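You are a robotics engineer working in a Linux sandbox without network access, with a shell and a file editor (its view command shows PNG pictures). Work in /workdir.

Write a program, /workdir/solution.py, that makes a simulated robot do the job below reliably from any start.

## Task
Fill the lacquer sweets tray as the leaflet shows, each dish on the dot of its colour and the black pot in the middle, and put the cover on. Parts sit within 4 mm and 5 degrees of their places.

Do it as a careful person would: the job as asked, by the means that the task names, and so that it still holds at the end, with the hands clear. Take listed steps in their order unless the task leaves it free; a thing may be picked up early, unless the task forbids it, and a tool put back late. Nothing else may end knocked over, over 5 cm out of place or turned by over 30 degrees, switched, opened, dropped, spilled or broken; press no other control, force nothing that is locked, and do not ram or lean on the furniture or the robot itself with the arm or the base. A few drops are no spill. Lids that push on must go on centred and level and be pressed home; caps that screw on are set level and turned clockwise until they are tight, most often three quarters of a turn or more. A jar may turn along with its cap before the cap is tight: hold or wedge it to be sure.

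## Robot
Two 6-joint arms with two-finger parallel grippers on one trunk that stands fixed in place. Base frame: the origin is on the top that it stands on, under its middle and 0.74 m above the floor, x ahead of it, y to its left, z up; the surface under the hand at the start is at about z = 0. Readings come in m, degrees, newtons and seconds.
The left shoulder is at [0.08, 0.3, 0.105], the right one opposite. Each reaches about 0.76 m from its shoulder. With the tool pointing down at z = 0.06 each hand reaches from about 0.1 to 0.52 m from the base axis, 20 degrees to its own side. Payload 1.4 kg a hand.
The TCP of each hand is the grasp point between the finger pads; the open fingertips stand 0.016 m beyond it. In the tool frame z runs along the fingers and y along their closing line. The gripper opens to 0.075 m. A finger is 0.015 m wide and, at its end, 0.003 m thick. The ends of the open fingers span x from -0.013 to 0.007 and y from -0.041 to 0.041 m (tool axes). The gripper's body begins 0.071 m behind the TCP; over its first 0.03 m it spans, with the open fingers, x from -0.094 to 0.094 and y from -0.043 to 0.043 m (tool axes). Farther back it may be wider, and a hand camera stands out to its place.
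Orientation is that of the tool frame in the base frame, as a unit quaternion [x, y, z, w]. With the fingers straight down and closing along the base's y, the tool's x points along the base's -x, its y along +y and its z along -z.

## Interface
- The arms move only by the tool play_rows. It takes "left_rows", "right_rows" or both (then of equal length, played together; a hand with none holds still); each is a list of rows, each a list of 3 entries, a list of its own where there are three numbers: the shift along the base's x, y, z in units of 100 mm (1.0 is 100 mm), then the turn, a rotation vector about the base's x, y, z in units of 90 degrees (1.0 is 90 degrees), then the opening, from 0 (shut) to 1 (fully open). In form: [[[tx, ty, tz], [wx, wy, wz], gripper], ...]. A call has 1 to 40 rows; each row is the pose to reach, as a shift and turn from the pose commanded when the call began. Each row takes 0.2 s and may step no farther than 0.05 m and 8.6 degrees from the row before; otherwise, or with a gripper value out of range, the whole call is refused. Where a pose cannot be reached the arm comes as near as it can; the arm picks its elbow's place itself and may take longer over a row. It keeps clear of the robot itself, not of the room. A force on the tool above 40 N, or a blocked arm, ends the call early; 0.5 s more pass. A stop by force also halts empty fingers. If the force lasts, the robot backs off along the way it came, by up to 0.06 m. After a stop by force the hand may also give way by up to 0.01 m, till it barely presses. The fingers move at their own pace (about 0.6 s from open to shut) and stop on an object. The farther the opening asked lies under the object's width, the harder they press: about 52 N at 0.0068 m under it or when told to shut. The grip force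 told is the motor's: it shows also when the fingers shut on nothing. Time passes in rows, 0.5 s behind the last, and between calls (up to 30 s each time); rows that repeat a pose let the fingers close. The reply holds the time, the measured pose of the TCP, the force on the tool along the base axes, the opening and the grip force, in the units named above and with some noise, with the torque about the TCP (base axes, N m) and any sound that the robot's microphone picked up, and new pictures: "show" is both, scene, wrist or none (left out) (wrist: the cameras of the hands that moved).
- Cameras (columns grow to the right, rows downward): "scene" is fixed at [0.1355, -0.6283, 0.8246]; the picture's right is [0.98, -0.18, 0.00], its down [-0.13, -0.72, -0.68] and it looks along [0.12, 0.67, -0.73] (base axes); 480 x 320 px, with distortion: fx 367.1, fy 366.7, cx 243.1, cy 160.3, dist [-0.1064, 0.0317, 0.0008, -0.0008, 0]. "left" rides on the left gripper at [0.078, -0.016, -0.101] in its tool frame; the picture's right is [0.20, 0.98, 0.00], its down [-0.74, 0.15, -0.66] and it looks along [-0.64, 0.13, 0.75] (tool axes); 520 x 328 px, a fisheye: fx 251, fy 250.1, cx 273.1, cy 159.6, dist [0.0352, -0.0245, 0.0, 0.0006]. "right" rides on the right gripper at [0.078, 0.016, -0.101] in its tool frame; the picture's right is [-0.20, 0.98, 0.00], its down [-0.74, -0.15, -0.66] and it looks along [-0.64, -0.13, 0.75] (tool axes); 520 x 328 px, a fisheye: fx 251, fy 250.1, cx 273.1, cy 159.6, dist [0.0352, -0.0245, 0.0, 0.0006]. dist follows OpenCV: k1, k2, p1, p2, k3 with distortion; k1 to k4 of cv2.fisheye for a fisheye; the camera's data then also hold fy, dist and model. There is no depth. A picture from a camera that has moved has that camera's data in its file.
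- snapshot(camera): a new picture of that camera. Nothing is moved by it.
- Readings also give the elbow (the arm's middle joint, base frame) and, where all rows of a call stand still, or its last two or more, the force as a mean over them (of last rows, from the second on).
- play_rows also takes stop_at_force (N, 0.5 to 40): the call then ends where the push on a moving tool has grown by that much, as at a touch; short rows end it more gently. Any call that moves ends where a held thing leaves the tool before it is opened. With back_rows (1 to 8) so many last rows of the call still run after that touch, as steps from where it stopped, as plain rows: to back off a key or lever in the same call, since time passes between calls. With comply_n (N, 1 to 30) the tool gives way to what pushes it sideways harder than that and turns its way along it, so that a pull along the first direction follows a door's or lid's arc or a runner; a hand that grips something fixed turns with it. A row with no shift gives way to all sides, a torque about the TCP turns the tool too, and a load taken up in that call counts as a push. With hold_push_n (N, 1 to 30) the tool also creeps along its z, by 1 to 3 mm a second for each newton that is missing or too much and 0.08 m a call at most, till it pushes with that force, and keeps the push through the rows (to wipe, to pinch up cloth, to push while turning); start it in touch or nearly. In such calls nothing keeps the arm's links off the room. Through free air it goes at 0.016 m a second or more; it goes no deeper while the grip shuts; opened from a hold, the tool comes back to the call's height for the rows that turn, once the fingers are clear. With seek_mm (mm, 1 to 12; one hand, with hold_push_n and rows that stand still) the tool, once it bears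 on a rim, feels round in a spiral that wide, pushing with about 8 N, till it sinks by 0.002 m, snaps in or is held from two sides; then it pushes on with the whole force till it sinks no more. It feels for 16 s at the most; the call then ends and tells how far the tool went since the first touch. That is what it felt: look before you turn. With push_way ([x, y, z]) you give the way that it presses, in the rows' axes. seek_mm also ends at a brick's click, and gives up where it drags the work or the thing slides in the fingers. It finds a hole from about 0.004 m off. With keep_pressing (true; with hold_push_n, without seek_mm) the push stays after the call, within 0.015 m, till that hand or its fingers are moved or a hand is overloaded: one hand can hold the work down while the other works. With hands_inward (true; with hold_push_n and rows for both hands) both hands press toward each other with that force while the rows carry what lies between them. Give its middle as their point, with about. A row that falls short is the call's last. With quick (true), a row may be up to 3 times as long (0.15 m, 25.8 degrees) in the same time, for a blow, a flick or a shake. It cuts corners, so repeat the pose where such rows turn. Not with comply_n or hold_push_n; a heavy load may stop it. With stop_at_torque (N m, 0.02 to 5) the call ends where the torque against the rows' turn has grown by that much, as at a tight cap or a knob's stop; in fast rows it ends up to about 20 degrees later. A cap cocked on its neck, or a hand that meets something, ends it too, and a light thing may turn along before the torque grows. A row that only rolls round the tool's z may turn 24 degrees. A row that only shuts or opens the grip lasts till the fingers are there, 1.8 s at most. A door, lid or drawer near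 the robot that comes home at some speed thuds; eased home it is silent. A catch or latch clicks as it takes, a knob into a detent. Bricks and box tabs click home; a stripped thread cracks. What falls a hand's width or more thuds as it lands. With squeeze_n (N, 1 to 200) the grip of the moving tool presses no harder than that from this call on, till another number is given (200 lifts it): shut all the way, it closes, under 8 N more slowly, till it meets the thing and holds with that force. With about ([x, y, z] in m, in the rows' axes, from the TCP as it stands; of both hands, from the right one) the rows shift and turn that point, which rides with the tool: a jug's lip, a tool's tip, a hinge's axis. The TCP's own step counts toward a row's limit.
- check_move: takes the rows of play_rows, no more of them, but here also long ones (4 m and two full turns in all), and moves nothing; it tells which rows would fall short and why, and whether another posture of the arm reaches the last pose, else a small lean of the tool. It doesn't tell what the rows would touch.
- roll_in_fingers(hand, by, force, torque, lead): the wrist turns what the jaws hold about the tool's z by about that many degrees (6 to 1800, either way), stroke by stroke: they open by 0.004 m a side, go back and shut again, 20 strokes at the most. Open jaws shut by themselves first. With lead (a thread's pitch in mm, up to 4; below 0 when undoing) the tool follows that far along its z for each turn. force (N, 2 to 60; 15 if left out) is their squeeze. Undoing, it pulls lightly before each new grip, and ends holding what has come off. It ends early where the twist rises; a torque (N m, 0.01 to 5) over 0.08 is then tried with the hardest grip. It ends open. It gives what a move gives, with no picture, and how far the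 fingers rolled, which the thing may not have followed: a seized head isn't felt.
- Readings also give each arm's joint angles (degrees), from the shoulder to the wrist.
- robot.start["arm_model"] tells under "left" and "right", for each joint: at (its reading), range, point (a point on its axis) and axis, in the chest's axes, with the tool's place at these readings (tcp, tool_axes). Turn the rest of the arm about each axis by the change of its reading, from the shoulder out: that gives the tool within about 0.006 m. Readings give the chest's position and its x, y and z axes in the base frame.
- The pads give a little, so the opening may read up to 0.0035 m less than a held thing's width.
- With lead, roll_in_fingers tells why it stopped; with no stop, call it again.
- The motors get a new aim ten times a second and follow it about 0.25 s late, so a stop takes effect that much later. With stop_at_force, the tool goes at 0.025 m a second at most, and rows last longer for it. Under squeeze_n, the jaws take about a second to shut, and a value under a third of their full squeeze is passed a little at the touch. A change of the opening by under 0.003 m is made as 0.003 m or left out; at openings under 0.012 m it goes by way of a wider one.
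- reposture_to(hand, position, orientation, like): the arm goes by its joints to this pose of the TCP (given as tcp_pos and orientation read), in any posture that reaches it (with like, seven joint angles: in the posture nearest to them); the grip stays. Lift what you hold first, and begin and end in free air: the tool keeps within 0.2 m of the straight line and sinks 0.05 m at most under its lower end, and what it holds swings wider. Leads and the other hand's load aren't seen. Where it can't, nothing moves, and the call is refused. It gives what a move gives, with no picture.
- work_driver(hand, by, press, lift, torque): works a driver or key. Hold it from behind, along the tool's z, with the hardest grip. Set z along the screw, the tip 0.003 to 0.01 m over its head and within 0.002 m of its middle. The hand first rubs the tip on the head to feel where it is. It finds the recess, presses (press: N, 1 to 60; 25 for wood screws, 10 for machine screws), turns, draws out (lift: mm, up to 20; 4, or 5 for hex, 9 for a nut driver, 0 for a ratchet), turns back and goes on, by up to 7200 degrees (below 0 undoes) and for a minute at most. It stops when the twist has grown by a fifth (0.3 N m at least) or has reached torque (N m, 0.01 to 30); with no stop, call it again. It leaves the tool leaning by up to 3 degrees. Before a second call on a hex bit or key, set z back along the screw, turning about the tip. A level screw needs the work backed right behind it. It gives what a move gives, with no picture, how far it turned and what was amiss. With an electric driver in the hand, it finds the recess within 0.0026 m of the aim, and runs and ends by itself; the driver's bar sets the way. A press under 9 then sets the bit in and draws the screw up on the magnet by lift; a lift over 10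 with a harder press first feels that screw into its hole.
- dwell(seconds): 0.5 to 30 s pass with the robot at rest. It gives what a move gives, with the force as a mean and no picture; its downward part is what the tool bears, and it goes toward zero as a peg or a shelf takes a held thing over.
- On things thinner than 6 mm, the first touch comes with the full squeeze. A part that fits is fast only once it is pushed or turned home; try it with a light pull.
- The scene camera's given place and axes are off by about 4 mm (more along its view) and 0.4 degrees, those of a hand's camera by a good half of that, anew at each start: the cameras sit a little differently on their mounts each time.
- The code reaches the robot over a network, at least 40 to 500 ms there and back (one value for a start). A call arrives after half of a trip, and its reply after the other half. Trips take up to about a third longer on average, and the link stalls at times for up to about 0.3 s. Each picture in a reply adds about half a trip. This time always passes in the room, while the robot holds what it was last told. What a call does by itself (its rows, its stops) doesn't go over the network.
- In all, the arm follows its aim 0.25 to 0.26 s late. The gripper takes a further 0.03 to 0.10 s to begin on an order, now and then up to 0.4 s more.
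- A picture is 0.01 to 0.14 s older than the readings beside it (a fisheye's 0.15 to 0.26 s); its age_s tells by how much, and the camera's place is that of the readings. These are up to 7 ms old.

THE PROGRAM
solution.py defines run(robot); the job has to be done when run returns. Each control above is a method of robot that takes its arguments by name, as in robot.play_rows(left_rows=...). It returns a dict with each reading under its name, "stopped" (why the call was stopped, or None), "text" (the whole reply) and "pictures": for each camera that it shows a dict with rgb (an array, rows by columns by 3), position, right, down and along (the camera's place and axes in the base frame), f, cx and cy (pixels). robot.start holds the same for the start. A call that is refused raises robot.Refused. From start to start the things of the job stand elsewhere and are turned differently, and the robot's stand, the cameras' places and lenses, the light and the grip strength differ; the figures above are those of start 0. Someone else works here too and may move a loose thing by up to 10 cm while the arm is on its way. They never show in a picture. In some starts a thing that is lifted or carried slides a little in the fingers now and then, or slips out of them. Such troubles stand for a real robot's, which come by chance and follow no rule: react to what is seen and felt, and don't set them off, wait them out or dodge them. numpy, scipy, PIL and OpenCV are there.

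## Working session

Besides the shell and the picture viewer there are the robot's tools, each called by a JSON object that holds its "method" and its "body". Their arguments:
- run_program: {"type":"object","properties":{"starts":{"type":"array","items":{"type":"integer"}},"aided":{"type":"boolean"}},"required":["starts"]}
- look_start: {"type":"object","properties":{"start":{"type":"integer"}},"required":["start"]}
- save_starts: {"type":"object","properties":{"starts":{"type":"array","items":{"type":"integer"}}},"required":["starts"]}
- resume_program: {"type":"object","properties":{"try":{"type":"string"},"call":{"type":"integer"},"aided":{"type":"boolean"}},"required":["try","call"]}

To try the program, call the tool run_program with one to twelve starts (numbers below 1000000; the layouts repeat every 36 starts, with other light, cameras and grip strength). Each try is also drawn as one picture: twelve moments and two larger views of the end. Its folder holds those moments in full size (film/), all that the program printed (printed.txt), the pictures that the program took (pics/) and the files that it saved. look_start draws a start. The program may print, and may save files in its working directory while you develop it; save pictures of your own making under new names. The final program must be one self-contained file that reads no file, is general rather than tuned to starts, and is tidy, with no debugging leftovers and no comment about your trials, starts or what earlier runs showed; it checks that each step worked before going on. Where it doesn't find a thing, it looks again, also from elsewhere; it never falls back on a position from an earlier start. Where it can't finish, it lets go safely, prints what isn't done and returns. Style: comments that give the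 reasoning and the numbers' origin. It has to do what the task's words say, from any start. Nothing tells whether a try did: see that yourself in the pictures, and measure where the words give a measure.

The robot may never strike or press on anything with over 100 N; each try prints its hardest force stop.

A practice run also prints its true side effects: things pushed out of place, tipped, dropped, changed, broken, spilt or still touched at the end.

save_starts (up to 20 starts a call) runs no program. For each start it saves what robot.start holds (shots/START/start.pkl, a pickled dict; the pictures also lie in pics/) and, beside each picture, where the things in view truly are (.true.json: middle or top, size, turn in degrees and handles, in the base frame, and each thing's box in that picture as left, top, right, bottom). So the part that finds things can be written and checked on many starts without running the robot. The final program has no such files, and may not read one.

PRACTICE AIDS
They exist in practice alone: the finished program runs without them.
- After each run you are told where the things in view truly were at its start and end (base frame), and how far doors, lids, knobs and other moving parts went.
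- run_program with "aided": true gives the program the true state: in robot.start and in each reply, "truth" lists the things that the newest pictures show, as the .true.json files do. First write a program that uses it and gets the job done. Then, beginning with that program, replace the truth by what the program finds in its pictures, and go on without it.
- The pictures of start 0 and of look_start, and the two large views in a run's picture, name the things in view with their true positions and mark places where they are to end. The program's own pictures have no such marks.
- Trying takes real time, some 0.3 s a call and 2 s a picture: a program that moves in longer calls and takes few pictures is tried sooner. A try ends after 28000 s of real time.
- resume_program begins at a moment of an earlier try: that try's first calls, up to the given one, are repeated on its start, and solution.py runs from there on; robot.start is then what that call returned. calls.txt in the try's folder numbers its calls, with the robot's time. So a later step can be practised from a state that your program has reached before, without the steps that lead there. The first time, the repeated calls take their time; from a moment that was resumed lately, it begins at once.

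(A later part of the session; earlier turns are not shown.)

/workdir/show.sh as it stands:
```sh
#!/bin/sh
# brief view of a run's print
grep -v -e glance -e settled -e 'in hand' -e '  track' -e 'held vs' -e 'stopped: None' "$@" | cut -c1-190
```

{"method": "run_program", "body": {"starts": [0,3,2,21,27,8], "aided": true}}

```text
start 0: the program ran to its end; ended at 258 s after 136 calls; force stops 0; side effects: none; picture: runs/015_start0/film.png
truly, at the start (base frame, m): lacquer sweets tray middle [0.349, 0.096, 0.012], turned -87.0 degrees; red sweets dish middle [0.184, 0.213, 0.018], turned -88.0 degrees; yellow sweets dish middle [0.142, 0.032, 0.018], turned 138.0 degrees; green sweets dish middle [0.294, 0.319, 0.018], turned -100.0 degrees; orange sweets dish middle [0.44, 0.314, 0.018], turned -154.0 degrees; blue sweets dish middle [0.068, -0.151, 0.018], turned 24.0 degrees; white sweets dish middle [0.183, 0.416, 0.018], turned -77.0 degrees; melon seed pot middle [0.55, 0.141, 0.028], turned -99.0 degrees; lacquer cover middle [0.4, -0.198, 0.045], turned -112.0 degrees; leaflet middle [0.706, 0.05, 0.133], turned -93.0 degrees
truly, at the end (base frame, m): lacquer sweets tray middle [0.349, 0.096, 0.012], turned -87.0 degrees; red sweets dish middle [0.184, 0.213, 0.018], turned -88.0 degrees; yellow sweets dish middle [0.375, 0.147, 0.026], turned -26.0 degrees; green sweets dish middle [0.341, 0.307, 0.018], turned -93.0 degrees; orange sweets dish middle [0.44, 0.314, 0.018], turned -154.0 degrees; blue sweets dish middle [0.068, -0.151, 0.018], turned 24.0 degrees; white sweets dish middle [0.183, 0.416, 0.018], turned -77.0 degrees; melon seed pot middle [0.55, 0.141, 0.028], turned -99.0 degrees; lacquer cover middle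 [0.4, -0.198, 0.045], turned -112.0 degrees
9 [  0.6   0.2   0.3][  0.1  -0.3   0.5]
 96   182    glance orange sup 0.73 amt  97 match 0.78 [  0.4  -0.3   0.1][ -3.6  -1.1  -3.1]
 96   182    held vs seat [  0.3   0.3  -0.1][ -0.7  -0.3  44.2] TRUE [ -1.8  -1.9  43.5] yaw 0 tilt 1
 99   187    settled [  0.1  -0.1  -0.2][  0.0   0.2   0.6] F [ -2.8   1.1  -2.0]
100   187    in hand sup 0.67 amt  80 [ -0.1  -0.0   0.0][ -0.1   0.1   0.1]
100   187    track tray sup 0.91 amt 103 match 0.44 [  0.5  -0.0   0.2][  0.4  -0.3   1.1]
100   187    held vs seat [ -0.1  -0.1   0.2][  0.9   1.2  19.7] TRUE [ -0.4  -0.1  19.5] yaw 1 tilt 1
102   191    settled [  0.0   0.1  -0.1][ -0.1   0.3  -0.5] F [ -0.7  -0.3   1.1]
103   193    play left {'stop_at_force': 15} stopped: None width 55.4 F [  0.9  -0.6   3.4] [ -0.0  -0.1  -0.1][ -1.2  -0.2  -1.2]
104   193    in hand sup 0.58 amt  69 [  0.2   0.2  -0.1][  0.3  -0.1  -0.1]
104   193    track tray sup 0.86 amt 106 match 0.60 [  0.2  -0.1  -0.1][  0.6  -1.0  -0.4]
104   193    held vs seat [ -0.3  -0.0   0.3][  1.6   1.1  -0.2] TRUE [ -0.4  -0.1   0.5] yaw 1 tilt 1
107   198    track tray sup 0.83 amt 112 match 0.48 [ -0.0  -0.2  -0.3][  0.2   1.2   0.4]
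107   198    track yellow sup 0.93 amt 152 match 0.68 [  1.5  -0.1   0.7][ -1.4   0.3   0.9]
107   198    in seat yellow sup 0.92 amt 151 match 0.69 [  0.4  -0.2   0.9][ -0.1   0.8   0.5]
107   198 ** inspect yellow seated TRUE [  0.0  -1.0   0.5] yaw 1 tilt 0
121   224 survey red MISSING yellow[382.9 143.8] green[346.6 305.0] orange[446.9 313.1] blue MISSING white MISSING pot[567.3 140.8] cover[403.6 -204.7] tray[356.9  91.8] leaflet[610.0  60.0]
136   256 survey red MISSING yellow[382.9 143.8] green[346.6 305.0] orange[446.9 313.1] blue MISSING white MISSING pot[567.3 140.8] cover[403.6 -204.7] tray[356.9  91.8] leaflet[610.0  60.0]
Traceback (most recent call last):
  File "solution.py", line 1708, in run
    try:JOB=Job(REC);JOB.do()
                     ~~~~~~^^
  File "solution.py", line 1626, in do
    if not self.bring(name):
           ~~~~~~~~~~^^^^^^
  File "solution.py", line 1591, in bring
    self.locate(name)
    ~~~~~~~~~~~^^^^^^
  File "solution.py", line 1470, in locate
    self.survey(turn)
    ~~~~~~~~~~~^^^^^^
  File "solution.py", line 1661, in g
    if before:before(s,*a,**k)
              ~~~~~~^^^^^^^^^^
  File "solution.py", line 1703, in _lim
    if SV[1]>3:raise Abort('too many surveys')
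               ^^^^^^^^^^^^^^^^^^^^^^^^^^^^^^^
<run_path>.Abort: too many surveys

cpu 36 real 401

start 3: the program ran to its end; ended at 406 s after 214 calls; force stops 0; side effects: none; picture: runs/015_start3/film.png
truly, at the start (base frame, m): lacquer sweets tray middle [0.355, -0.016, 0.012], turned -91.0 degrees; red sweets dish middle [0.334, 0.205, 0.018], turned 89.0 degrees; yellow sweets dish middle [0.165, -0.032, 0.018], turned -78.0 degrees; green sweets dish middle [0.51, 0.214, 0.018], turned 82.0 degrees; orange sweets dish middle [0.42, 0.34, 0.018], turned 48.0 degrees; blue sweets dish middle [0.153, -0.162, 0.018], turned -47.0 degrees; white sweets dish middle [0.252, 0.382, 0.018], turned -107.0 degrees; melon seed pot middle [0.519, -0.094, 0.028], turned 104.0 degrees; lacquer cover middle [0.432, -0.307, 0.045], turned -80.0 degrees; leaflet middle [0.714, 0.061, 0.133], turned -97.0 degrees
truly, at the end (base frame, m): lacquer sweets tray middle [0.355, -0.016, 0.012], turned -91.0 degrees; red sweets dish middle [0.413, -0.016, 0.026], turned -90.0 degrees; yellow sweets dish middle [0.384, 0.034, 0.026], turned -30.0 degrees; green sweets dish middle [0.326, 0.035, 0.026], turned 30.0 degrees; orange sweets dish middle [0.298, -0.015, 0.026], turned 89.0 degrees; blue sweets dish middle [0.153, -0.162, 0.018], turned -47.0 degrees; white sweets dish middle [0.252, 0.382, 0.018], turned -107.0 degrees; melon seed pot middle [0.519, -0.094, 0.028], turned 104.0 degrees; lacquer cover middle [0.432, -0.307, 0.045], turned -80.0 degrees
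-0.0][ -3.6  -0.0  -3.1]
173   330    held vs seat [  0.3  -0.2   0.1][  0.2   1.2  45.8] TRUE [ -0.6   0.5  46.5] yaw 1 tilt 1
175   334    settled [  0.1  -0.2  -0.1][ -0.7  -0.0   0.1] F [  0.1  -0.9   1.6]
176   334    in hand sup 0.46 amt  53 [  0.0   0.0   0.0][ -0.0  -0.0   0.0]
176   334    track tray sup 0.69 amt  98 match 0.59 [ -0.6  -0.3   0.1][  0.4  -0.4   0.6]
176   334    glance pot sup 0.78 amt  84 match 0.67 [ -0.1  -0.6  -0.1][ -2.7  -0.1  -1.7]
176   334    held vs seat [ -0.2  -0.2   0.2][  1.0  -0.0  20.9] TRUE [ -0.2  -0.9  21.5] yaw 1 tilt 1
180   340    settled [ -0.1   0.2  -0.1][  0.3   0.8   0.4] F [  4.3  -3.9   0.1]
181   342    play left {'stop_at_force': 15} stopped: None width 55.7 F [  0.0   0.5   1.6] [  0.3  -0.1   0.0][ -0.0   0.8  -1.9]
182   342    in hand sup 0.46 amt  52 [  0.0   0.0  -0.0][  0.0   0.0   0.0]
182   342    track tray sup 0.66 amt  97 match 0.54 [ -0.6  -0.3   0.1][  0.4  -0.2   0.4]
182   342    held vs seat [ -0.3  -0.1  -0.0][  0.4   0.7  -0.2] TRUE [ -0.6   0.5   0.5] yaw 1 tilt 1
185   347    track tray sup 0.71 amt 157 match 0.58 [ -0.6  -0.6  -0.2][  0.5   0.4   0.6]
185   347    track green sup 0.93 amt 135 match 0.53 [  1.0   0.9   0.4][ -1.4   0.1   0.9]
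185   347    in seat green sup 0.95 amt 136 match 0.52 [  0.1   0.1   0.3][ -1.1   0.8   0.3]
185   347 ** inspect green seated TRUE [ -0.6   0.5   0.5] yaw 1 tilt 0
199   374 survey red[405.7 -16.1] yellow[377.0  34.6] green[318.8  35.0] orange[289.3 -15.1] blue[144.1 -164.6] white MISSING pot[513.6 -94.0] cover[422.8 -306.4] tray[347.5 -15.6] leaflet[620.0  80.0]
214   404 survey red[405.7 -16.1] yellow[377.0  34.6] green[318.8  35.0] orange[289.3 -15.1] blue[144.1 -164.6] white MISSING pot[513.6 -94.0] cover[422.8 -306.4] tray[347.5 -15.6] leaflet[620.0  80.0]
Traceback (most recent call last):
  File "solution.py", line 1708, in run
    try:JOB=Job(REC);JOB.do()
                     ~~~~~~^^
  File "solution.py", line 1626, in do
    if not self.bring(name):
           ~~~~~~~~~~^^^^^^
  File "solution.py", line 1591, in bring
    self.locate(name)
    ~~~~~~~~~~~^^^^^^
  File "solution.py", line 1470, in locate
    self.survey(turn)
    ~~~~~~~~~~~^^^^^^
  File "solution.py", line 1661, in g
    if before:before(s,*a,**k)
              ~~~~~~^^^^^^^^^^
  File "solution.py", line 1703, in _lim
    if SV[1]>3:raise Abort('too many surveys')
               ^^^^^^^^^^^^^^^^^^^^^^^^^^^^^^^
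<run_path>.Abort: too many surveys

cpu 47 real 602

start 2: the program ran to its end; ended at 868 s after 439 calls; force stops 0; side effects: mt lid is still touched; picture: runs/015_start2/film.png
truly, at the start (base frame, m): lacquer sweets tray middle [0.294, 0.206, 0.012], turned -84.0 degrees; red sweets dish middle [0.487, 0.278, 0.018], turned -8.0 degrees; yellow sweets dish middle [0.104, 0.025, 0.018], turned -96.0 degrees; green sweets dish middle [0.471, 0.592, 0.018], turned -123.0 degrees; orange sweets dish middle [0.426, 0.408, 0.018], turned 67.0 degrees; blue sweets dish middle [0.152, -0.164, 0.018], turned 118.0 degrees; white sweets dish middle [0.189, 0.479, 0.018], turned -81.0 degrees; melon seed pot middle [0.295, 0.474, 0.028], turned 85.0 degrees; lacquer cover middle [0.48, -0.102, 0.045], turned -124.0 degrees; leaflet middle [0.679, 0.289, 0.133], turned -86.0 degrees
truly, at the end (base frame, m): lacquer sweets tray middle [0.265, 0.183, 0.012], turned -86.0 degrees; red sweets dish middle [0.324, 0.186, 0.026], turned -86.0 degrees; yellow sweets dish middle [0.29, 0.237, 0.026], turned -26.0 degrees; green sweets dish middle [0.232, 0.232, 0.026], turned 34.0 degrees; orange sweets dish middle [0.206, 0.178, 0.026], turned 94.0 degrees; blue sweets dish middle [0.239, 0.13, 0.026], turned 154.0 degrees; white sweets dish middle [0.298, 0.134, 0.026], turned -146.0 degrees; melon seed pot middle [0.383, 0.271, 0.025], turned -138.0 degrees; lacquer cover middle [0.263, 0.182, 0.098], turned -26.0 degrees; leaflet middle [0.679, 0.289, 0.133], turned -86.0 degrees
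0  -4.0 117.6  66.4  -0.0 -72.5]
426   841    track cover sup 0.83 amt 104 match 0.60 [  0.0  -0.7  -0.2][  0.5  -0.2   0.3]
428   843    track cover sup 0.87 amt 107 match 0.64 [ -0.1  -0.7  -0.1][  0.2   0.4   0.3]
430   847    play left {'stop_at_force': 15} stopped: None width 51.2 F [ -1.9  -0.2   1.7] [ -0.2  -0.0   0.3][  0.2   0.8  -0.7]
430   847    settled [ -0.2  -0.0   0.3][  0.2   0.8  -0.7] F [ -1.9  -0.2   1.7]
431   850    play left {'squeeze_n': 30} stopped: None width 25.3 F [ -0.1   0.3  -0.3] 
433   852    in hand sup 0.88 amt 106 [  0.2  -0.6  -0.1][  1.3   0.5  -0.5]
433   852 == insert cover
435   860    in hand sup 0.86 amt 103 [ -0.0   0.0   0.0][ -0.0  -0.1  -0.0]
435   860    track tray sup 0.37 amt  83 match 0.15 [  0.5   0.1  -0.3][ -2.9   0.7   3.8]
435   860    held vs seat [ -0.7  -0.2   0.5][  3.5  -1.7  67.1] TRUE [  3.9  -2.3  67.5] yaw 1 tilt 0
437   864    settled [  0.2  -0.3  -0.1][ -0.6  -0.7   0.8] F [  3.2  -2.2  -1.3]
438   864    in hand sup 0.85 amt 102 [ -0.0   0.0  -0.0][ -0.0  -0.0   0.0]
438   864    track tray NONE 
438   864    detect tray False NONE 
cover: the tray is no longer there
439   868 == set down cover
Traceback (most recent call last):
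  File "solution.py", line 1708, in run
    try:JOB=Job(REC);JOB.do()
                     ~~~~~~^^
  File "solution.py", line 1630, in do
    self.withdraw()
    ~~~~~~~~~~~~~^^
  File "solution.py", line 1615, in withdraw
    self.set_down(self.holder())
    ~~~~~~~~~~~~~^^^^^^^^^^^^^^^
  File "solution.py", line 1662, in g
    r=f(s,*a,**k)
  File "solution.py", line 1530, in set_down
    name, spot = arm.held, self.planner.spot_for(arm)
                           ~~~~~~~~~~~~~~~~~~~~~^^^^^
  File "solution.py", line 1312, in spot_for
    spots, cost = self.spots(name)
                  ~~~~~~~~~~^^^^^^
  File "solution.py", line 1263, in spots
    costs = grip.costs + self.seat_costs(arm, name, grip.poses).min(1)
                         ~~~~~~~~~~~~~~~^^^^^^^^^^^^^^^^^^^^^^^
  File "solution.py", line 1248, in seat_costs
    poses = self.seats(name) @ grasps[:, None]
            ~~~~~~~~~~^^^^^^
  File "solution.py", line 1244, in seats
    return np.array([self.world.pose("tray") @ seat(name) @ rot_z(2 * np.pi * k / turns) for k in range(turns)])
                     ~~~~~~~~~~~~~~~~~~~~~~~~^~~~~~~~~~~~
ValueError: matmul: Input operand 0 does not have enough dimensions (has 0, gufunc core with signature (n?,k),(k,m?)->(n?,m?) requires 1)

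cpu 88 real 1384

start 21: the program ran to its end; ended at 174 s after 75 calls; force stops 0; side effects: none; picture: runs/015_start21/film.png
truly, at the start (base frame, m): lacquer sweets tray middle [0.36, 0.0, 0.012], turned -90.0 degrees; red sweets dish middle [0.267, 0.352, 0.018], turned 131.0 degrees; yellow sweets dish middle [0.229, -0.219, 0.018], turned -9.0 degrees; green sweets dish middle [0.463, 0.431, 0.018], turned 132.0 degrees; orange sweets dish middle [0.413, 0.243, 0.018], turned -90.0 degrees; blue sweets dish middle [0.185, -0.355, 0.018], turned -178.0 degrees; white sweets dish middle [0.068, 0.11, 0.018], turned 85.0 degrees; melon seed pot middle [0.277, 0.221, 0.028], turned 133.0 degrees; lacquer cover middle [0.435, -0.395, 0.045], turned 112.0 degrees; leaflet middle [0.698, 0.071, 0.133], turned -83.0 degrees
truly, at the end (base frame, m): lacquer sweets tray middle [0.361, 0.001, 0.012], turned -90.0 degrees; red sweets dish middle [0.267, 0.352, 0.018], turned 131.0 degrees; yellow sweets dish middle [0.389, 0.05, 0.026], turned -30.0 degrees; green sweets dish middle [0.463, 0.431, 0.018], turned 132.0 degrees; orange sweets dish middle [0.413, 0.243, 0.018], turned -90.0 degrees; blue sweets dish middle [0.185, -0.355, 0.018], turned -178.0 degrees; white sweets dish middle [0.068, 0.11, 0.018], turned 85.0 degrees; melon seed pot middle [0.277, 0.221, 0.028], turned 133.0 degrees; lacquer cover middle [0.435, -0.395, 0.045], turned 112.0 degrees
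][  0.0   0.0  -0.1]
 33    84    track tray sup 0.94 amt 160 match 0.63 [  0.2   0.8  -0.1][  0.6  -0.1   1.4]
 33    84    held vs seat [ -0.3  -0.3   0.1][  0.4  -0.3  45.5] TRUE [ -4.0   0.7  46.5] yaw 2 tilt 0
 35    88    settled [  0.2   0.0  -0.1][ -0.4  -0.7  -0.4] F [  1.2   1.8  -1.7]
 36    88    in hand sup 0.58 amt  59 [  0.0  -0.1   0.0][  0.0   0.0  -0.0]
 36    88    track tray sup 0.90 amt 151 match 0.62 [  0.1   0.7  -0.2][  0.5   0.5   2.0]
 36    88    held vs seat [ -0.3  -0.2   0.1][  0.6  -1.2  21.4] TRUE [ -3.5  -0.2  22.5] yaw 2 tilt 1
 40    95    settled [  0.0  -0.0   0.1][ -0.2  -0.1   0.6] F [  2.1   2.2   1.4]
 41    97    play right {'stop_at_force': 15} stopped: None width 55.5 F [  2.4   2.5   2.7] [  0.2  -0.2   0.2][ -1.4  -0.5   0.7]
 42    97    in hand sup 0.66 amt  67 [  0.1   0.2  -0.0][  0.3  -0.0  -0.1]
 42    97    track tray sup 0.83 amt 139 match 0.60 [  0.0   0.6  -0.1][ -0.8  -1.2   0.7]
 42    97    held vs seat [ -0.4  -0.1  -0.1][  3.5  -0.9  -1.1] TRUE [  0.1  -0.4   0.5] yaw 1 tilt 1
 45   103    track tray sup 0.93 amt 173 match 0.53 [ -0.2   0.2   0.0][  0.5   1.3   0.8]
 45   103    track yellow sup 0.95 amt 144 match 0.53 [  1.0   0.8   0.6][ -3.4   0.3   2.4]
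 45   103    in seat yellow sup 0.95 amt 144 match 0.53 [  0.1   0.2   0.2][  0.0  -0.9   0.8]
 45   103 ** inspect yellow seated TRUE [ -0.3  -1.8   0.5] yaw 0 tilt 0
 60   140 survey red MISSING yellow[389.6  57.5] green[454.2 447.7] orange[408.7 254.9] blue[194.9 -356.9] white[ 67.2 109.6] pot[273.6 236.5] cover[444.9 -391.8] tray[361.4   6.6] leaflet[610.0  60.0]
 75   172 survey red MISSING yellow[389.6  57.5] green[454.2 447.7] orange[408.7 254.9] blue[194.9 -356.9] white[ 67.2 109.6] pot[273.6 236.5] cover[444.9 -391.8] tray[361.4   6.6] leaflet[610.0  60.0]
Traceback (most recent call last):
  File "solution.py", line 1708, in run
    try:JOB=Job(REC);JOB.do()
                     ~~~~~~^^
  File "solution.py", line 1626, in do
    if not self.bring(name):
           ~~~~~~~~~~^^^^^^
  File "solution.py", line 1591, in bring
    self.locate(name)
    ~~~~~~~~~~~^^^^^^
  File "solution.py", line 1470, in locate
    self.survey(turn)
    ~~~~~~~~~~~^^^^^^
  File "solution.py", line 1661, in g
    if before:before(s,*a,**k)
              ~~~~~~^^^^^^^^^^
  File "solution.py", line 1703, in _lim
    if SV[1]>3:raise Abort('too many surveys')
               ^^^^^^^^^^^^^^^^^^^^^^^^^^^^^^^
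<run_path>.Abort: too many surveys

cpu 25 real 260

start 27: the program ran to its end; ended at 222 s after 141 calls; force stops 0; side effects: none; picture: runs/015_start27/film.png
truly, at the start (base frame, m): lacquer sweets tray middle [0.326, -0.132, 0.012], turned -2.0 degrees; red sweets dish middle [0.161, 0.063, 0.018], turned 97.0 degrees; yellow sweets dish middle [0.23, -0.309, 0.018], turned -179.0 degrees; green sweets dish middle [0.04, 0.13, 0.018], turned -65.0 degrees; orange sweets dish middle [0.334, 0.077, 0.018], turned -49.0 degrees; blue sweets dish middle [0.191, -0.517, 0.018], turned -103.0 degrees; white sweets dish middle [0.342, 0.221, 0.018], turned -70.0 degrees; melon seed pot middle [0.523, -0.033, 0.028], turned 21.0 degrees; lacquer cover middle [0.49, -0.396, 0.045], turned -84.0 degrees; leaflet middle [0.718, -0.017, 0.133], turned -76.0 degrees
truly, at the end (base frame, m): lacquer sweets tray middle [0.326, -0.132, 0.012], turned -2.0 degrees; red sweets dish middle [0.328, -0.073, 0.026], turned -2.0 degrees; yellow sweets dish middle [0.276, -0.102, 0.026], turned 58.0 degrees; green sweets dish middle [0.04, 0.13, 0.018], turned -65.0 degrees; orange sweets dish middle [0.324, -0.19, 0.026], turned 178.0 degrees; blue sweets dish middle [0.191, -0.517, 0.018], turned -103.0 degrees; white sweets dish middle [0.342, 0.221, 0.018], turned -70.0 degrees; melon seed pot middle [0.523, -0.033, 0.028], turned 21.0 degrees; lacquer cover middle [0.49, -0.396, 0.045], turned -84.0 degrees
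0   0.0   0.0]
 99   160    track tray sup 0.88 amt 141 match 0.63 [  0.0   0.5  -0.1][ -0.0  -0.6   0.1]
 99   160    held vs seat [ -0.0   0.1   0.3][  0.5  -0.1  46.5] TRUE [  2.0  -1.1  47.5] yaw 0 tilt 1
101   162    settled [ -0.1  -0.2  -0.0][  0.1  -0.2   0.5] F [  1.3   0.9   0.6]
102   162    in hand sup 0.87 amt 100 [  0.0   0.0  -0.0][ -0.0  -0.0   0.1]
102   162    track tray sup 0.85 amt 137 match 0.66 [  0.0   0.2   0.0][ -0.3  -0.2   0.3]
102   162    held vs seat [  0.1   0.2  -0.0][ -0.0   0.2  20.4] TRUE [  1.0  -1.1  21.5] yaw 0 tilt 1
106   167    settled [ -0.0  -0.1  -0.0][  1.1  -0.4   0.2] F [  4.6   1.3  -0.6]
107   168    play right {'stop_at_force': 15} stopped: None width 55.6 F [ -2.3  -1.0  -0.5] [ -0.0  -0.3   0.1][ -0.2  -0.7  -0.5]
108   168    in hand sup 0.76 amt  88 [ -0.1   0.1   0.0][  0.1   0.1  -0.1]
108   168    track tray sup 0.83 amt 123 match 0.57 [  0.1   0.2   0.1][ -0.6   0.1   0.5]
108   168    held vs seat [ -0.2   0.2  -0.2][ -0.6   0.7  -1.4] TRUE [ -0.0  -0.2   0.5] yaw 0 tilt 1
111   172    track tray sup 0.81 amt 188 match 0.60 [ -0.1   0.1   0.0][  0.4   0.7   0.6]
111   172    track orange sup 0.96 amt 157 match 0.35 [ -0.2  -1.1  -0.4][  1.5  -1.2   1.5]
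111   172    in seat orange sup 0.95 amt 154 match 0.36 [ -0.2  -0.4  -0.5][  0.8   0.1  -0.2]
111   172 ** inspect orange seated TRUE [ -0.0  -0.2   0.5] yaw 0 tilt 0
126   199 survey red[324.8 -81.4] yellow[273.0 -107.9] green MISSING orange[318.9 -197.6] blue[177.3 -526.9] white[345.1 216.4] pot[525.9 -44.8] cover[483.9 -408.0] tray[321.9 -139.5] leaflet[630.0 -40.0]
141   222 survey red[324.8 -81.4] yellow[273.0 -107.9] green MISSING orange[318.9 -197.6] blue[177.3 -526.9] white[345.1 216.4] pot[525.9 -44.8] cover[483.9 -408.0] tray[321.9 -139.5] leaflet[630.0 -40.0]
Traceback (most recent call last):
  File "solution.py", line 1708, in run
    try:JOB=Job(REC);JOB.do()
                     ~~~~~~^^
  File "solution.py", line 1626, in do
    if not self.bring(name):
           ~~~~~~~~~~^^^^^^
  File "solution.py", line 1591, in bring
    self.locate(name)
    ~~~~~~~~~~~^^^^^^
  File "solution.py", line 1470, in locate
    self.survey(turn)
    ~~~~~~~~~~~^^^^^^
  File "solution.py", line 1661, in g
    if before:before(s,*a,**k)
              ~~~~~~^^^^^^^^^^
  File "solution.py", line 1703, in _lim
    if SV[1]>3:raise Abort('too many surveys')
               ^^^^^^^^^^^^^^^^^^^^^^^^^^^^^^^
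<run_path>.Abort: too many surveys

cpu 30 real 349

start 8: the program ran to its end; ended at 747 s after 451 calls; force stops 0; side effects: mt lid is still touched; picture: runs/015_start8/film.png
truly, at the start (base frame, m): lacquer sweets tray middle [0.409, 0.147, 0.012], turned -175.0 degrees; red sweets dish middle [0.297, 0.469, 0.018], turned 171.0 degrees; yellow sweets dish middle [0.428, -0.04, 0.018], turned -114.0 degrees; green sweets dish middle [0.347, 0.355, 0.018], turned 122.0 degrees; orange sweets dish middle [0.492, 0.494, 0.018], turned -102.0 degrees; blue sweets dish middle [0.093, -0.091, 0.018], turned 168.0 degrees; white sweets dish middle [0.159, 0.212, 0.018], turned -110.0 degrees; melon seed pot middle [0.575, 0.383, 0.028], turned 7.0 degrees; lacquer cover middle [0.405, -0.273, 0.045], turned 84.0 degrees
truly, at the end (base frame, m): lacquer sweets tray middle [0.385, 0.383, 0.012], turned -145.0 degrees; red sweets dish middle [0.418, 0.334, 0.026], turned -145.0 degrees; yellow sweets dish middle [0.444, 0.387, 0.026], turned -85.0 degrees; green sweets dish middle [0.41, 0.436, 0.026], turned -25.0 degrees; orange sweets dish middle [0.351, 0.431, 0.026], turned 35.0 degrees; blue sweets dish middle [0.328, 0.378, 0.026], turned 95.0 degrees; white sweets dish middle [0.361, 0.329, 0.026], turned 155.0 degrees; melon seed pot middle [0.386, 0.395, 0.064], turned -174.0 degrees; lacquer cover middle [0.314, 0.483, 0.111], turned -115.0 degrees
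y is no longer there
420   698    detect tray False NONE 
422   700    detect tray False sup 0.63 amt 197 match 0.41 [ -0.8   0.1 -145.1][384.6 382.9   0.7]
422   700 == insert cover
425   711    in hand sup 0.96 amt 113 [ -0.1  -0.0   0.0][  0.1   0.0  -0.0]
425   711    track tray sup 0.71 amt 135 match 0.34 [ -0.8   0.2   0.0][  3.1   0.8   0.7]
425   711    held vs seat [  0.0  -0.4   0.4][  0.0  -1.3  67.6] TRUE [  0.2  -1.4  65.5] yaw -0 tilt 1
427   714    settled [  0.2  -0.3  -0.1][  0.1   0.1  -0.5] F [ -5.4  -0.7  -5.5]
428   714    in hand sup 0.95 amt 111 [ -0.0  -0.1   0.0][  0.0   0.0   0.0]
428   714    track tray sup 0.25 amt  65 match 0.09 [ -1.0  -1.5  -0.9][-14.9   9.8 -19.6]
428   714    RELAID tray [ -1.0  -1.5  -0.9][-14.9   9.8 -19.6]
428   714    held vs seat [  0.3  -0.2   0.9][ 14.9  -9.1  45.7] TRUE [  0.0   0.0  42.5] yaw -0 tilt 1
432   719    settled [  0.9   0.5  -0.1][  1.6  -4.1   0.2] F [ -1.3   0.3  -3.9]
433   719    in hand sup 0.90 amt 106 [ -0.2   1.6  -0.2][  0.6   0.2   0.2]
433   719    track tray sup 0.53 amt  62 match 0.15 [ -0.1  -0.1   0.6][ 14.7  -8.7   1.8]
433   719    held vs seat [ -2.1  -0.9  -0.1][ -9.6   3.4  19.6] TRUE [ -9.6   5.5  14.5] yaw -0 tilt 3
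437   724    settled [  0.1  -0.2   0.3][ -0.2   0.6  -1.0] F [ -0.8  -1.5  -2.6]
438   726    play left {'stop_at_force': 15} stopped: None width 25.4 F [  0.2   0.2  -0.7] [  0.3  -0.1   0.1][  0.7  -0.7  -2.6]
439   726    in hand sup 0.97 amt 115 [ -0.0   0.7  -0.2][ -0.1  -0.0  -0.0]
439   726    track tray NONE 
439   726    detect tray False NONE 
cover: the tray is no longer there
443   738    detect tray False NONE 
445   740    detect tray False NONE 
447   742    detect tray False NONE 
449   745    detect tray False NONE 
451   746    detect tray False NONE 
Traceback (most recent call last):
  File "solution.py", line 1708, in run
    try:JOB=Job(REC);JOB.do()
                     ~~~~~~^^
  File "solution.py", line 1626, in do
    if not self.bring(name):
           ~~~~~~~~~~^^^^^^
  File "solution.py", line 1589, in bring
    self.locate("tray")
    ~~~~~~~~~~~^^^^^^^^
  File "solution.py", line 1470, in locate
    self.survey(turn)
    ~~~~~~~~~~~^^^^^^
  File "solution.py", line 1661, in g
    if before:before(s,*a,**k)
              ~~~~~~^^^^^^^^^^
  File "solution.py", line 1703, in _lim
    if SV[1]>3:raise Abort('too many surveys')
               ^^^^^^^^^^^^^^^^^^^^^^^^^^^^^^^
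<run_path>.Abort: too many surveys

cpu 78 real 1271
```

```bash
cd /workdir; for s in 0 3 21 27; do echo "#### $s"; ./show.sh runs/015_start$s/printed.txt | grep -v -e 'in seat' -e '^ *File' -e '^    [a-z~^ ]' | head -24; done
```

```text
#### 0
 17    30 survey red MISSING yellow[146.3  29.6] green MISSING orange[444.7 315.2] blue MISSING white MISSING pot[566.5 144.1] cover[402.9 -202.6] tray[355.8  94.6] leaflet[610.0  60.0]
 18    30 == pick yellow left tilt 5 lean 0 open 75 at [146.3  29.6   0.0] q [-67.7  17.8 105.8  60.9   2.1 -24.7]
 28    69 == set down yellow
 33    80    play left {'stop_at_force': 15} stopped: stopped in row 4 (left hand): the force on the tool changed by as much as was asked; the commanded pose now lies on the row's line, as f
 37    84 == pick yellow left tilt 0 lean 0 open 75 at [170.7 -73.5   0.0] q [-67.9  25.3  94.2  60.5  -0.0 -107.5]
 48   106 == insert yellow
yellow: the place cannot be reached with this grip
 53   116 == set down yellow
 60   127    play left {'stop_at_force': 15} stopped: stopped in row 4 (left hand): the force on the tool changed by as much as was asked; the commanded pose now lies on the row's line, as f
 64   131 == pick yellow left tilt 10 lean 0 open 75 at [256.8 324.8   0.0] q [  7.1 -13.5 136.1  47.4   0.1   0.5]
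 74   147 == set down yellow
 83   160 == pick yellow left tilt 20 lean 0 open 75 at [278.6 324.4   0.0] q [  8.6 -17.2 139.2  40.2   9.2  26.5]
 92   176 == insert yellow
107   198 ** inspect yellow seated TRUE [  0.0  -1.0   0.5] yaw 1 tilt 0
121   224 survey red MISSING yellow[382.9 143.8] green[346.6 305.0] orange[446.9 313.1] blue MISSING white MISSING pot[567.3 140.8] cover[403.6 -204.7] tray[356.9  91.8] leaflet[610.0  60.0]
136   256 survey red MISSING yellow[382.9 143.8] green[346.6 305.0] orange[446.9 313.1] blue MISSING white MISSING pot[567.3 140.8] cover[403.6 -204.7] tray[356.9  91.8] leaflet[610.0  60.0]
Traceback (most recent call last):
<run_path>.Abort: too many surveys

cpu 36 real 401
#### 3
 17    30 survey red[324.1 207.8] yellow[154.7 -33.7] green[503.1 219.1] orange[408.7 344.8] blue[144.4 -166.6] white MISSING pot[515.1 -93.3] cover[423.5 -306.6] tray[348.4 -14.9] leaflet[6
 18    30 == pick yellow left tilt 5 lean 0 open 75 at [154.7 -33.7   0.0] q [-74.4  23.1  96.6  55.4   0.3   3.3]
 29    73 == set down yellow
 33    83    play left {'stop_at_force': 15} stopped: stopped in row 5 (left hand): the force on the tool changed by as much as was asked; the commanded pose now lies on the row's line, as f
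 37    87 == pick yellow right tilt 10 lean 0 open 75 at [168.2 100.1   0.0] q [ 74.0  33.4  80.6  57.7   5.6  33.6]
 50   116 == insert yellow
 66   138 ** inspect yellow seated TRUE [ -0.9  -0.4   0.5] yaw 1 tilt 0
 67   138 == pick red left tilt 10 lean 0 open 75 at [324.6 207.0   0.0] q [-17.1   5.2 118.7  58.9  -9.6 -106.3]
 70   149    detect red False NONE 
red: the red is no longer there
 72   155    detect red False sup 0.82 amt 130 match 0.84 [ -1.0  -0.4  88.9][327.0 206.1  -2.7]
 73   155 == pick red left tilt 10 lean 0 open 75 at [325.0 206.5   0.0] q [-17.1   5.3 118.6  59.0  -9.6 -106.5]
 82   173 == insert red
 98   200 ** inspect red seated TRUE [ -1.0  -0.2   0.5] yaw 1 tilt 0
 99   200 == pick orange left tilt 0 lean 0 open 75 at [409.3 344.3   0.0] q [ 11.2  26.9  91.8  61.3  -0.0 -37.5]
109   219 == set down orange
orange: it slipped out of the fingers
115   230    detect orange False sup 0.77 amt 105 match 0.88 [ -0.1  -0.5  56.5][416.6 331.5  -4.6]
115   230    detect orange True sup 0.77 amt 104 match 0.86 [ -0.0  -0.6  56.6][416.8 331.7  -4.8]
116   230 == pick orange left tilt 0 lean 0 open 75 at [414.5 331.2   0.0] q [  9.7  26.7  92.1  61.2  -0.0 -46.5]
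126   248 == set down orange
134   260 == pick orange left tilt 0 lean 0 open 75 at [344.3 324.7   0.0] q [ -2.9   8.0 116.9  55.1   0.0  76.7]
144   281 == insert orange
158   302 ** inspect orange seated TRUE [  0.0  -1.2   0.5] yaw 0 tilt 0
#### 21
 17    33 survey red MISSING yellow[236.2 -226.5] green[454.8 447.5] orange[409.0 254.7] blue[197.4 -374.6] white[ 67.2 109.6] pot[275.7 239.2] cover[444.7 -393.6] tray[362.1   7.3] leaflet[
 18    33 == pick yellow right tilt 25 lean 0 open 75 at [236.2 -226.5   0.0] q [ 28.4 -28.5 146.5  41.5  14.6  33.9]
 20    59    RELAID blue [ -0.2  -1.2 -118.1][ -6.2  -0.8  -3.2]
 27    73 == insert yellow
 45   103 ** inspect yellow seated TRUE [ -0.3  -1.8   0.5] yaw 0 tilt 0
 60   140 survey red MISSING yellow[389.6  57.5] green[454.2 447.7] orange[408.7 254.9] blue[194.9 -356.9] white[ 67.2 109.6] pot[273.6 236.5] cover[444.9 -391.8] tray[361.4   6.6] leaflet[6
 75   172 survey red MISSING yellow[389.6  57.5] green[454.2 447.7] orange[408.7 254.9] blue[194.9 -356.9] white[ 67.2 109.6] pot[273.6 236.5] cover[444.9 -391.8] tray[361.4   6.6] leaflet[6
Traceback (most recent call last):
<run_path>.Abort: too many surveys

cpu 25 real 260
#### 27
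 17    25 survey red[161.1  67.7] yellow[227.2 -323.4] green MISSING orange[336.5  73.7] blue[179.3 -527.9] white[346.4 219.0] pot[527.8 -42.5] cover[485.2 -407.9] tray[324.8 -138.1] leaflet
 18    25 == pick yellow right tilt 5 lean 0 open 75 at [227.2 -323.4   0.0] q [ -6.2  -5.2 131.6  58.6   0.5  -5.5]
 27    59 == set down yellow
 31    66    play right {'stop_at_force': 15} stopped: stopped in row 5 (right hand): the force on the tool changed by as much as was asked; the commanded pose now lies on the row's line, as
 35    70 == pick yellow right tilt 0 lean 0 open 75 at [220.1 -349.5   0.0] q [ -3.7 -24.3 144.3  60.1  -0.0 -103.7]
 45    88 == insert yellow
 58   104 ** inspect yellow seated TRUE [ -1.1   0.1   0.5] yaw 0 tilt 0
 59   104 == pick red right tilt 0 lean 0 open 75 at [160.3  63.5   0.0] q [ 76.4  34.0  80.9  65.1  -0.0 -17.8]
 68   118 == insert red
 83   136 ** inspect red seated TRUE [ -0.1   0.8   0.5] yaw 0 tilt 0
 84   136 == pick orange right tilt 0 lean 0 open 75 at [335.1  71.1   0.0] q [ 58.2  49.5  54.6  76.0  -0.0 -71.8]
 95   153 == insert orange
111   172 ** inspect orange seated TRUE [ -0.0  -0.2   0.5] yaw 0 tilt 0
126   199 survey red[324.8 -81.4] yellow[273.0 -107.9] green MISSING orange[318.9 -197.6] blue[177.3 -526.9] white[345.1 216.4] pot[525.9 -44.8] cover[483.9 -408.0] tray[321.9 -139.5] leafle
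141   222 survey red[324.8 -81.4] yellow[273.0 -107.9] green MISSING orange[318.9 -197.6] blue[177.3 -526.9] white[345.1 216.4] pot[525.9 -44.8] cover[483.9 -408.0] tray[321.9 -139.5] leafle
Traceback (most recent call last):
<run_path>.Abort: too many surveys

cpu 30 real 349
```

```bash
cd /workdir && for s in 2 8; do echo "#### $s"; ./show.sh runs/015_start$s/printed.txt | grep -v -e 'in seat' -e '^ *File' -e '^    [a-z~^ ]' -e '== insert' | cut -c1-140 | head -75; done
```

```text
#### 2
 17    29 survey red[482.4 289.3] yellow[121.6  18.9] green[461.7 608.8] orange[418.2 420.4] blue[149.5 -173.7] white[176.2 488.4] pot[283.8
 18    29 == pick yellow left tilt 20 lean 0 open 75 at [121.6  18.9   0.0] q [-76.3  -1.7 126.6  36.4   7.2  20.3]
 21    59    detect blue False sup 0.44 amt  72 match 0.76 [ -0.7   1.5 119.8][146.9 -172.0   2.5]
yellow: the yellow has moved
 22    59    check left 0.066 7 m and 0.0 degrees; no clear posture reaches the last pose from here; it does with the tool turned by [2.0, 2
 23    59    check left 0.066 6 m and 0.0 degrees; no clear posture reaches the last pose from here; it does with the tool turned by [1.0, 2
 24    59    check left 0.075 4 m and 0.0 degrees; no clear posture reaches the last pose from here; it does with the tool turned by [2.0, 2
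 25    59    check left 0.066 7 m and 0.0 degrees; no clear posture reaches the last pose from here; it does with the tool turned by [2.0, 2
 26    59    check left 0.075 3 m and 0.0 degrees; no clear posture reaches the last pose from here; it does with the tool turned by [2.0, 2
 27    59    check left 0.066 6 m and 0.0 degrees; no clear posture reaches the last pose from here; it does with the tool turned by [1.0, 2
 28    59    check left 0.075 13 m and 0.0 degrees; no clear posture reaches the last pose from here; it does with the tool turned by [1.0, 
 29    59    check left 0.075 3 m and 0.0 degrees; no clear posture reaches the last pose from here; it does with the tool turned by [1.0, 1
 30    59    check left 0.075 4 m and 0.0 degrees; no clear posture reaches the last pose from here; it does with the tool turned by [2.0, 2
 31    59    check left 0.075 3 m and 0.0 degrees; no clear posture reaches the last pose from here; it does with the tool turned by [2.0, 2
 32    59    check left 0.075 13 m and 0.0 degrees; no clear posture reaches the last pose from here; it does with the tool turned by [1.0, 
 33    59    check left 0.075 3 m and 0.0 degrees; no clear posture reaches the last pose from here; it does with the tool turned by [1.0, 1
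 34    59    check left 0.066 6 m and 0.0 degrees; no clear posture reaches the last pose from here; it does with the tool turned by [2.0, 2
 35    59    check left 0.066 5 m and 0.0 degrees; no clear posture reaches the last pose from here; it does with the tool turned by [2.0, 2
 36    59    check left 0.066 5 m and 0.0 degrees; no clear posture reaches the last pose from here; it does with the tool turned by [2.0, 2
 37    59    check left 0.066 5 m and 0.0 degrees; no clear posture reaches the last pose from here; it does with the tool turned by [2.0, 2
 38    59    check left 0.066 6 m and 0.0 degrees; no clear posture reaches the last pose from here; it does with the tool turned by [2.0, 2
 39    59    check left 0.066 5 m and 0.0 degrees; no clear posture reaches the last pose from here; it does with the tool turned by [2.0, 2
 40    59    check left 0.066 5 m and 0.0 degrees; no clear posture reaches the last pose from here; it does with the tool turned by [2.0, 2
 41    59    check left 0.066 5 m and 0.0 degrees; no clear posture reaches the last pose from here; it does with the tool turned by [2.0, 2
 42    59    check left 0.066 5 m and 0.0 degrees; no clear posture reaches the last pose from here; it does with the tool turned by [2.0, 2
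 43    59    check left 0.066 4 m and 0.0 degrees; no clear posture reaches the last pose from here; it does with the tool turned by [2.0, 2
 44    59    check left 0.066 3 m and 0.0 degrees; no clear posture reaches the last pose from here; it does with the tool turned by [2.0, 2
 45    59    check left 0.066 13 m and 0.0 degrees; no clear posture reaches the last pose from here; it does with the tool turned by [1.0, 
 46    59 == pick yellow right tilt 5 lean 15 open 66 at [ 96.2  23.8   0.0] q [ 77.4  29.4  90.5  67.1 -14.2  -8.0]
 51    85    detect yellow False sup 0.94 amt  90 match 0.78 [  0.7   0.9 -91.9][160.8  14.6   2.0]
 51    85    RELAID yellow [ -0.1   1.0   2.5][  4.7  61.0   2.0]
yellow: the yellow has moved
 52    85 == pick yellow left tilt 0 lean 0 open 75 at [161.4  14.0   0.0] q [-73.0  18.1 104.3  57.6   0.0  19.2]
 75   131 ** inspect yellow seated TRUE [ -1.0   0.5   0.5] yaw 0 tilt 0
 76   131 == pick red left tilt 0 lean 0 open 75 at [480.8 294.2   0.0] q [ -1.3  45.7  61.3  73.0   0.0   5.3]
 85   147 == set down red
 93   158 == pick red left tilt 10 lean 0 open 75 at [468.5 300.1   0.0] q [ -1.0  32.0  82.8  57.4   6.2  38.3]
119   197 ** inspect red seated TRUE [ -0.9   0.2   0.5] yaw 0 tilt 0
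120   197 == pick orange left tilt 10 lean 0 open 75 at [414.9 423.8   0.0] q [ 26.1  38.3  76.3  72.8   6.8 -42.3]
144   238 ** inspect orange seated TRUE [ -0.0  -0.9   0.5] yaw 0 tilt 0
145   238 == pick green left tilt 15 lean 0 open 75 at [455.2 613.3   0.0] q [ 38.3  53.4  46.3  66.2  -5.4 -20.5]
155   258 == set down green
163   271 == pick green left tilt 0 lean 0 open 75 at [419.6 423.7   0.0] q [ 13.2  28.4  89.6  62.0   0.0  73.1]
188   316 ** inspect green seated TRUE [ -0.5  -1.0   0.5] yaw 1 tilt 0
189   316 == pick white left tilt 0 lean 0 open 75 at [172.9 488.4   0.0] q [ 65.2  -0.7 126.3  54.4  -0.0 -36.0]
212   356 ** inspect white seated TRUE [  2.1   0.8   0.5] yaw 0 tilt 0
213   356 == pick blue left tilt 5 lean 0 open 75 at [154.5 -166.8   0.0] q [-77.6  58.4  37.3  79.6  -1.5 -17.4]
239   399 ** inspect blue seated TRUE [  0.8  -0.9   0.5] yaw 0 tilt 0
240   399 == pick pot left tilt 0 lean 0 open 70 at [279.6 488.9   0.0] q [ 33.4   8.9 110.9  60.2   0.0  66.7]
264   439 ** inspect pot seated TRUE [  0.0   0.0   0.5] yaw 0 tilt 0
265   439 == pick cover left tilt 35 lean 0 open 50 at [481.7 -93.0   0.0] q [-40.8  54.4  37.7  54.9  12.2  18.0]
284   473    detect tray False NONE 
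cover: the tray is no longer there
288   487    detect tray False sup 0.73 amt 230 match 0.66 [ -0.4   1.6 -82.4][287.0 212.9   2.6]
295   506    detect tray False NONE 
cover: the tray is no longer there
299   520    detect tray False sup 0.70 amt 221 match 0.67 [  0.0   1.3 -82.2][287.3 213.3   0.3]
305   538    detect tray False NONE 
cover: the tray is no longer there
309   552    detect tray False sup 0.71 amt 223 match 0.69 [  0.1   1.0 -82.2][286.3 213.4   0.8]
309   552 == set down cover
314   570    play left {'stop_at_force': 15} stopped: stopped in row 5 (left hand): the force on the tool changed by as much as was asked; t
318   574 == pick cover left tilt 0 lean 0 open 50 at [292.3 451.1   0.0] q [ 33.9  10.1 102.7  67.2  -0.0  -6.5]
334   605    detect tray False NONE 
cover: the tray is no longer there
338   620    detect tray False sup 0.65 amt 202 match 0.62 [ -0.1   0.9 -82.3][286.8 213.8   0.5]
346   639    detect tray False NONE 
cover: the tray is no longer there
350   654    detect tray False sup 0.67 amt 218 match 0.62 [  0.0   0.7 -82.1][285.2 212.4   0.1]
353   668    RELAID tray [ -0.7  -0.2  -2.6][ 24.8 -28.8   2.8]
cover: the tray has moved
354   671 == set down cover
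360   686    play left {'stop_at_force': 15} stopped: stopped in row 3 (left hand): the force on the tool changed by as much as was asked; t
364   690 == pick cover left tilt 5 lean 0 open 50 at [247.7 -125.0   0.0] q [-59.9  43.4  54.9  80.9   4.9 -99.5]
377   713    detect tray False NONE 
#### 8
 17    27 survey red[297.0 468.9] yellow[427.8 -44.0] green[346.3 354.5] orange[494.1 495.1] blue[ 94.7 -86.5] white MISSING pot[580.0 383.1
 18    27 == pick yellow left tilt 5 lean 0 open 75 at [427.8 -44.0   0.0] q [-37.1  54.7  46.0  78.2   4.9 -102.9]
 46    84 ** inspect yellow seated TRUE [  0.7  -0.5   0.5] yaw -1 tilt 0
 47    84 == pick red left tilt 0 lean 0 open 75 at [297.0 468.1   0.0] q [ 30.3  13.9 109.8  56.3   0.0  39.5]
 72   120 ** inspect red seated TRUE [  1.2   0.9   0.5] yaw 0 tilt 0
 73   120 == pick orange left tilt 5 lean 0 open 75 at [493.4 492.5   0.0] q [ 26.4  54.2  45.0  77.6  -3.9 -51.7]
 86   139 == set down orange
 95   149 == pick orange left tilt 0 lean 0 open 75 at [447.3 449.9   0.0] q [ 15.7  32.6  83.1  64.3   0.0  96.2]
124   188 ** inspect orange seated TRUE [  0.1   0.0   0.5] yaw 0 tilt 0
125   188 == pick green left tilt 0 lean 0 open 75 at [345.2 352.6   0.0] q [ 18.2   5.1 120.2  54.7  -0.0 -103.3]
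152   227 ** inspect green seated TRUE [ -0.1  -0.8   0.5] yaw 0 tilt 0
166   249 survey red[410.5  85.4] yellow[458.4 118.4] green[453.8 176.4] orange[401.3 201.4] blue[ 94.7 -86.5] white MISSING pot[580.0 382.7
181   275 survey red[410.5  85.4] yellow[458.4 118.4] green[453.8 176.4] orange[401.3 201.4] blue[ 94.7 -86.5] white[160.2 212.3] pot[580.0 
182   275 == pick white left tilt 0 lean 0 open 75 at [160.2 212.3   0.0] q [-55.5 -24.7 144.5  60.3   0.0  55.1]
193   296 == set down white
198   303    play left {'stop_at_force': 15} stopped: stopped in row 4 (left hand): the force on the tool changed by as much as was asked; t
202   307 == pick white left tilt 0 lean 0 open 75 at [172.3  76.9   0.0] q [-54.4   0.7 124.9  54.4  -0.0 -74.7]
229   344 ** inspect white seated TRUE [  1.3  -0.5   0.5] yaw 0 tilt 0
230   344 == pick blue left tilt 10 lean 0 open 75 at [ 94.7 -86.5   0.0] q [-86.5  27.7  89.2  65.8   9.6 106.0]
257   387 ** inspect blue seated TRUE [ -0.6  -0.0   0.5] yaw 0 tilt 0
258   387 == pick pot left tilt 15 lean 0 open 70 at [579.7 383.3   0.0] q [ 17.4  56.2  41.4  77.7  14.3 -108.6]
288   430 ** inspect pot seated TRUE [ -0.1  -1.0   0.5] yaw -0 tilt 0
289   430 == pick cover right tilt 35 lean 0 open 50 at [402.3 -275.7   0.0] q [ 11.2   0.6 115.7  38.2  24.8  41.4]
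312   467    detect tray False NONE 
cover: the tray is no longer there
316   480    detect tray False sup 0.80 amt 275 match 0.75 [ -0.5  -0.5 -175.5][408.2 144.3  -1.1]
cover: the place cannot be reached with this grip
320   494 == set down cover
325   503    play right {'stop_at_force': 15} stopped: stopped in row 4 (right hand): the force on the tool changed by as much as was asked;
329   506 == pick cover left tilt 5 lean 0 open 50 at [218.9 -74.6   0.0] q [-70.6  29.7  75.3  75.9   4.9  99.5]
346   542    detect tray False NONE 
cover: the tray is no longer there
350   554    detect tray False sup 0.73 amt 214 match 0.68 [ -0.8   0.5 -175.9][411.3 146.8   1.7]
358   570    detect tray False NONE 
cover: the tray is no longer there
362   582    detect tray False sup 0.69 amt 207 match 0.68 [ -0.3   0.2 -175.7][409.0 146.7  -1.3]
368   596    detect tray False NONE 
cover: the tray is no longer there
372   609    detect tray False sup 0.74 amt 221 match 0.69 [ -0.2   0.2 -175.6][409.0 146.7   0.2]
372   609 == set down cover
380   628    play left {'stop_at_force': 15} stopped: stopped in row 4 (left hand): the force on the tool changed by as much as was asked; t
384   631 == pick cover left tilt 5 lean 0 open 50 at [220.8 454.2   0.0] q [ 42.6  -6.0 118.6  62.5   0.9  10.6]
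402   658    detect tray False NONE 
cover: the tray is no longer there
406   671    detect tray False NONE 
408   672    detect tray False NONE 
410   674    detect tray False sup 0.63 amt 166 match 0.41 [ -0.6   0.3 -145.1][385.0 383.1   2.9]
416   687    detect tray False NONE 
cover: the tray is no longer there
420   698    detect tray False NONE 
422   700    detect tray False sup 0.63 amt 197 match 0.41 [ -0.8   0.1 -145.1][384.6 382.9   0.7]
428   714    RELAID tray [ -1.0  -1.5  -0.9][-14.9   9.8 -19.6]
439   726    detect tray False NONE 
cover: the tray is no longer there
443   738    detect tray False NONE 
445   740    detect tray False NONE 
447   742    detect tray False NONE 
449   745    detect tray False NONE 
451   746    detect tray False NONE 
Traceback (most recent call last):
<run_path>.Abort: too many surveys

cpu 78 real 1271
```

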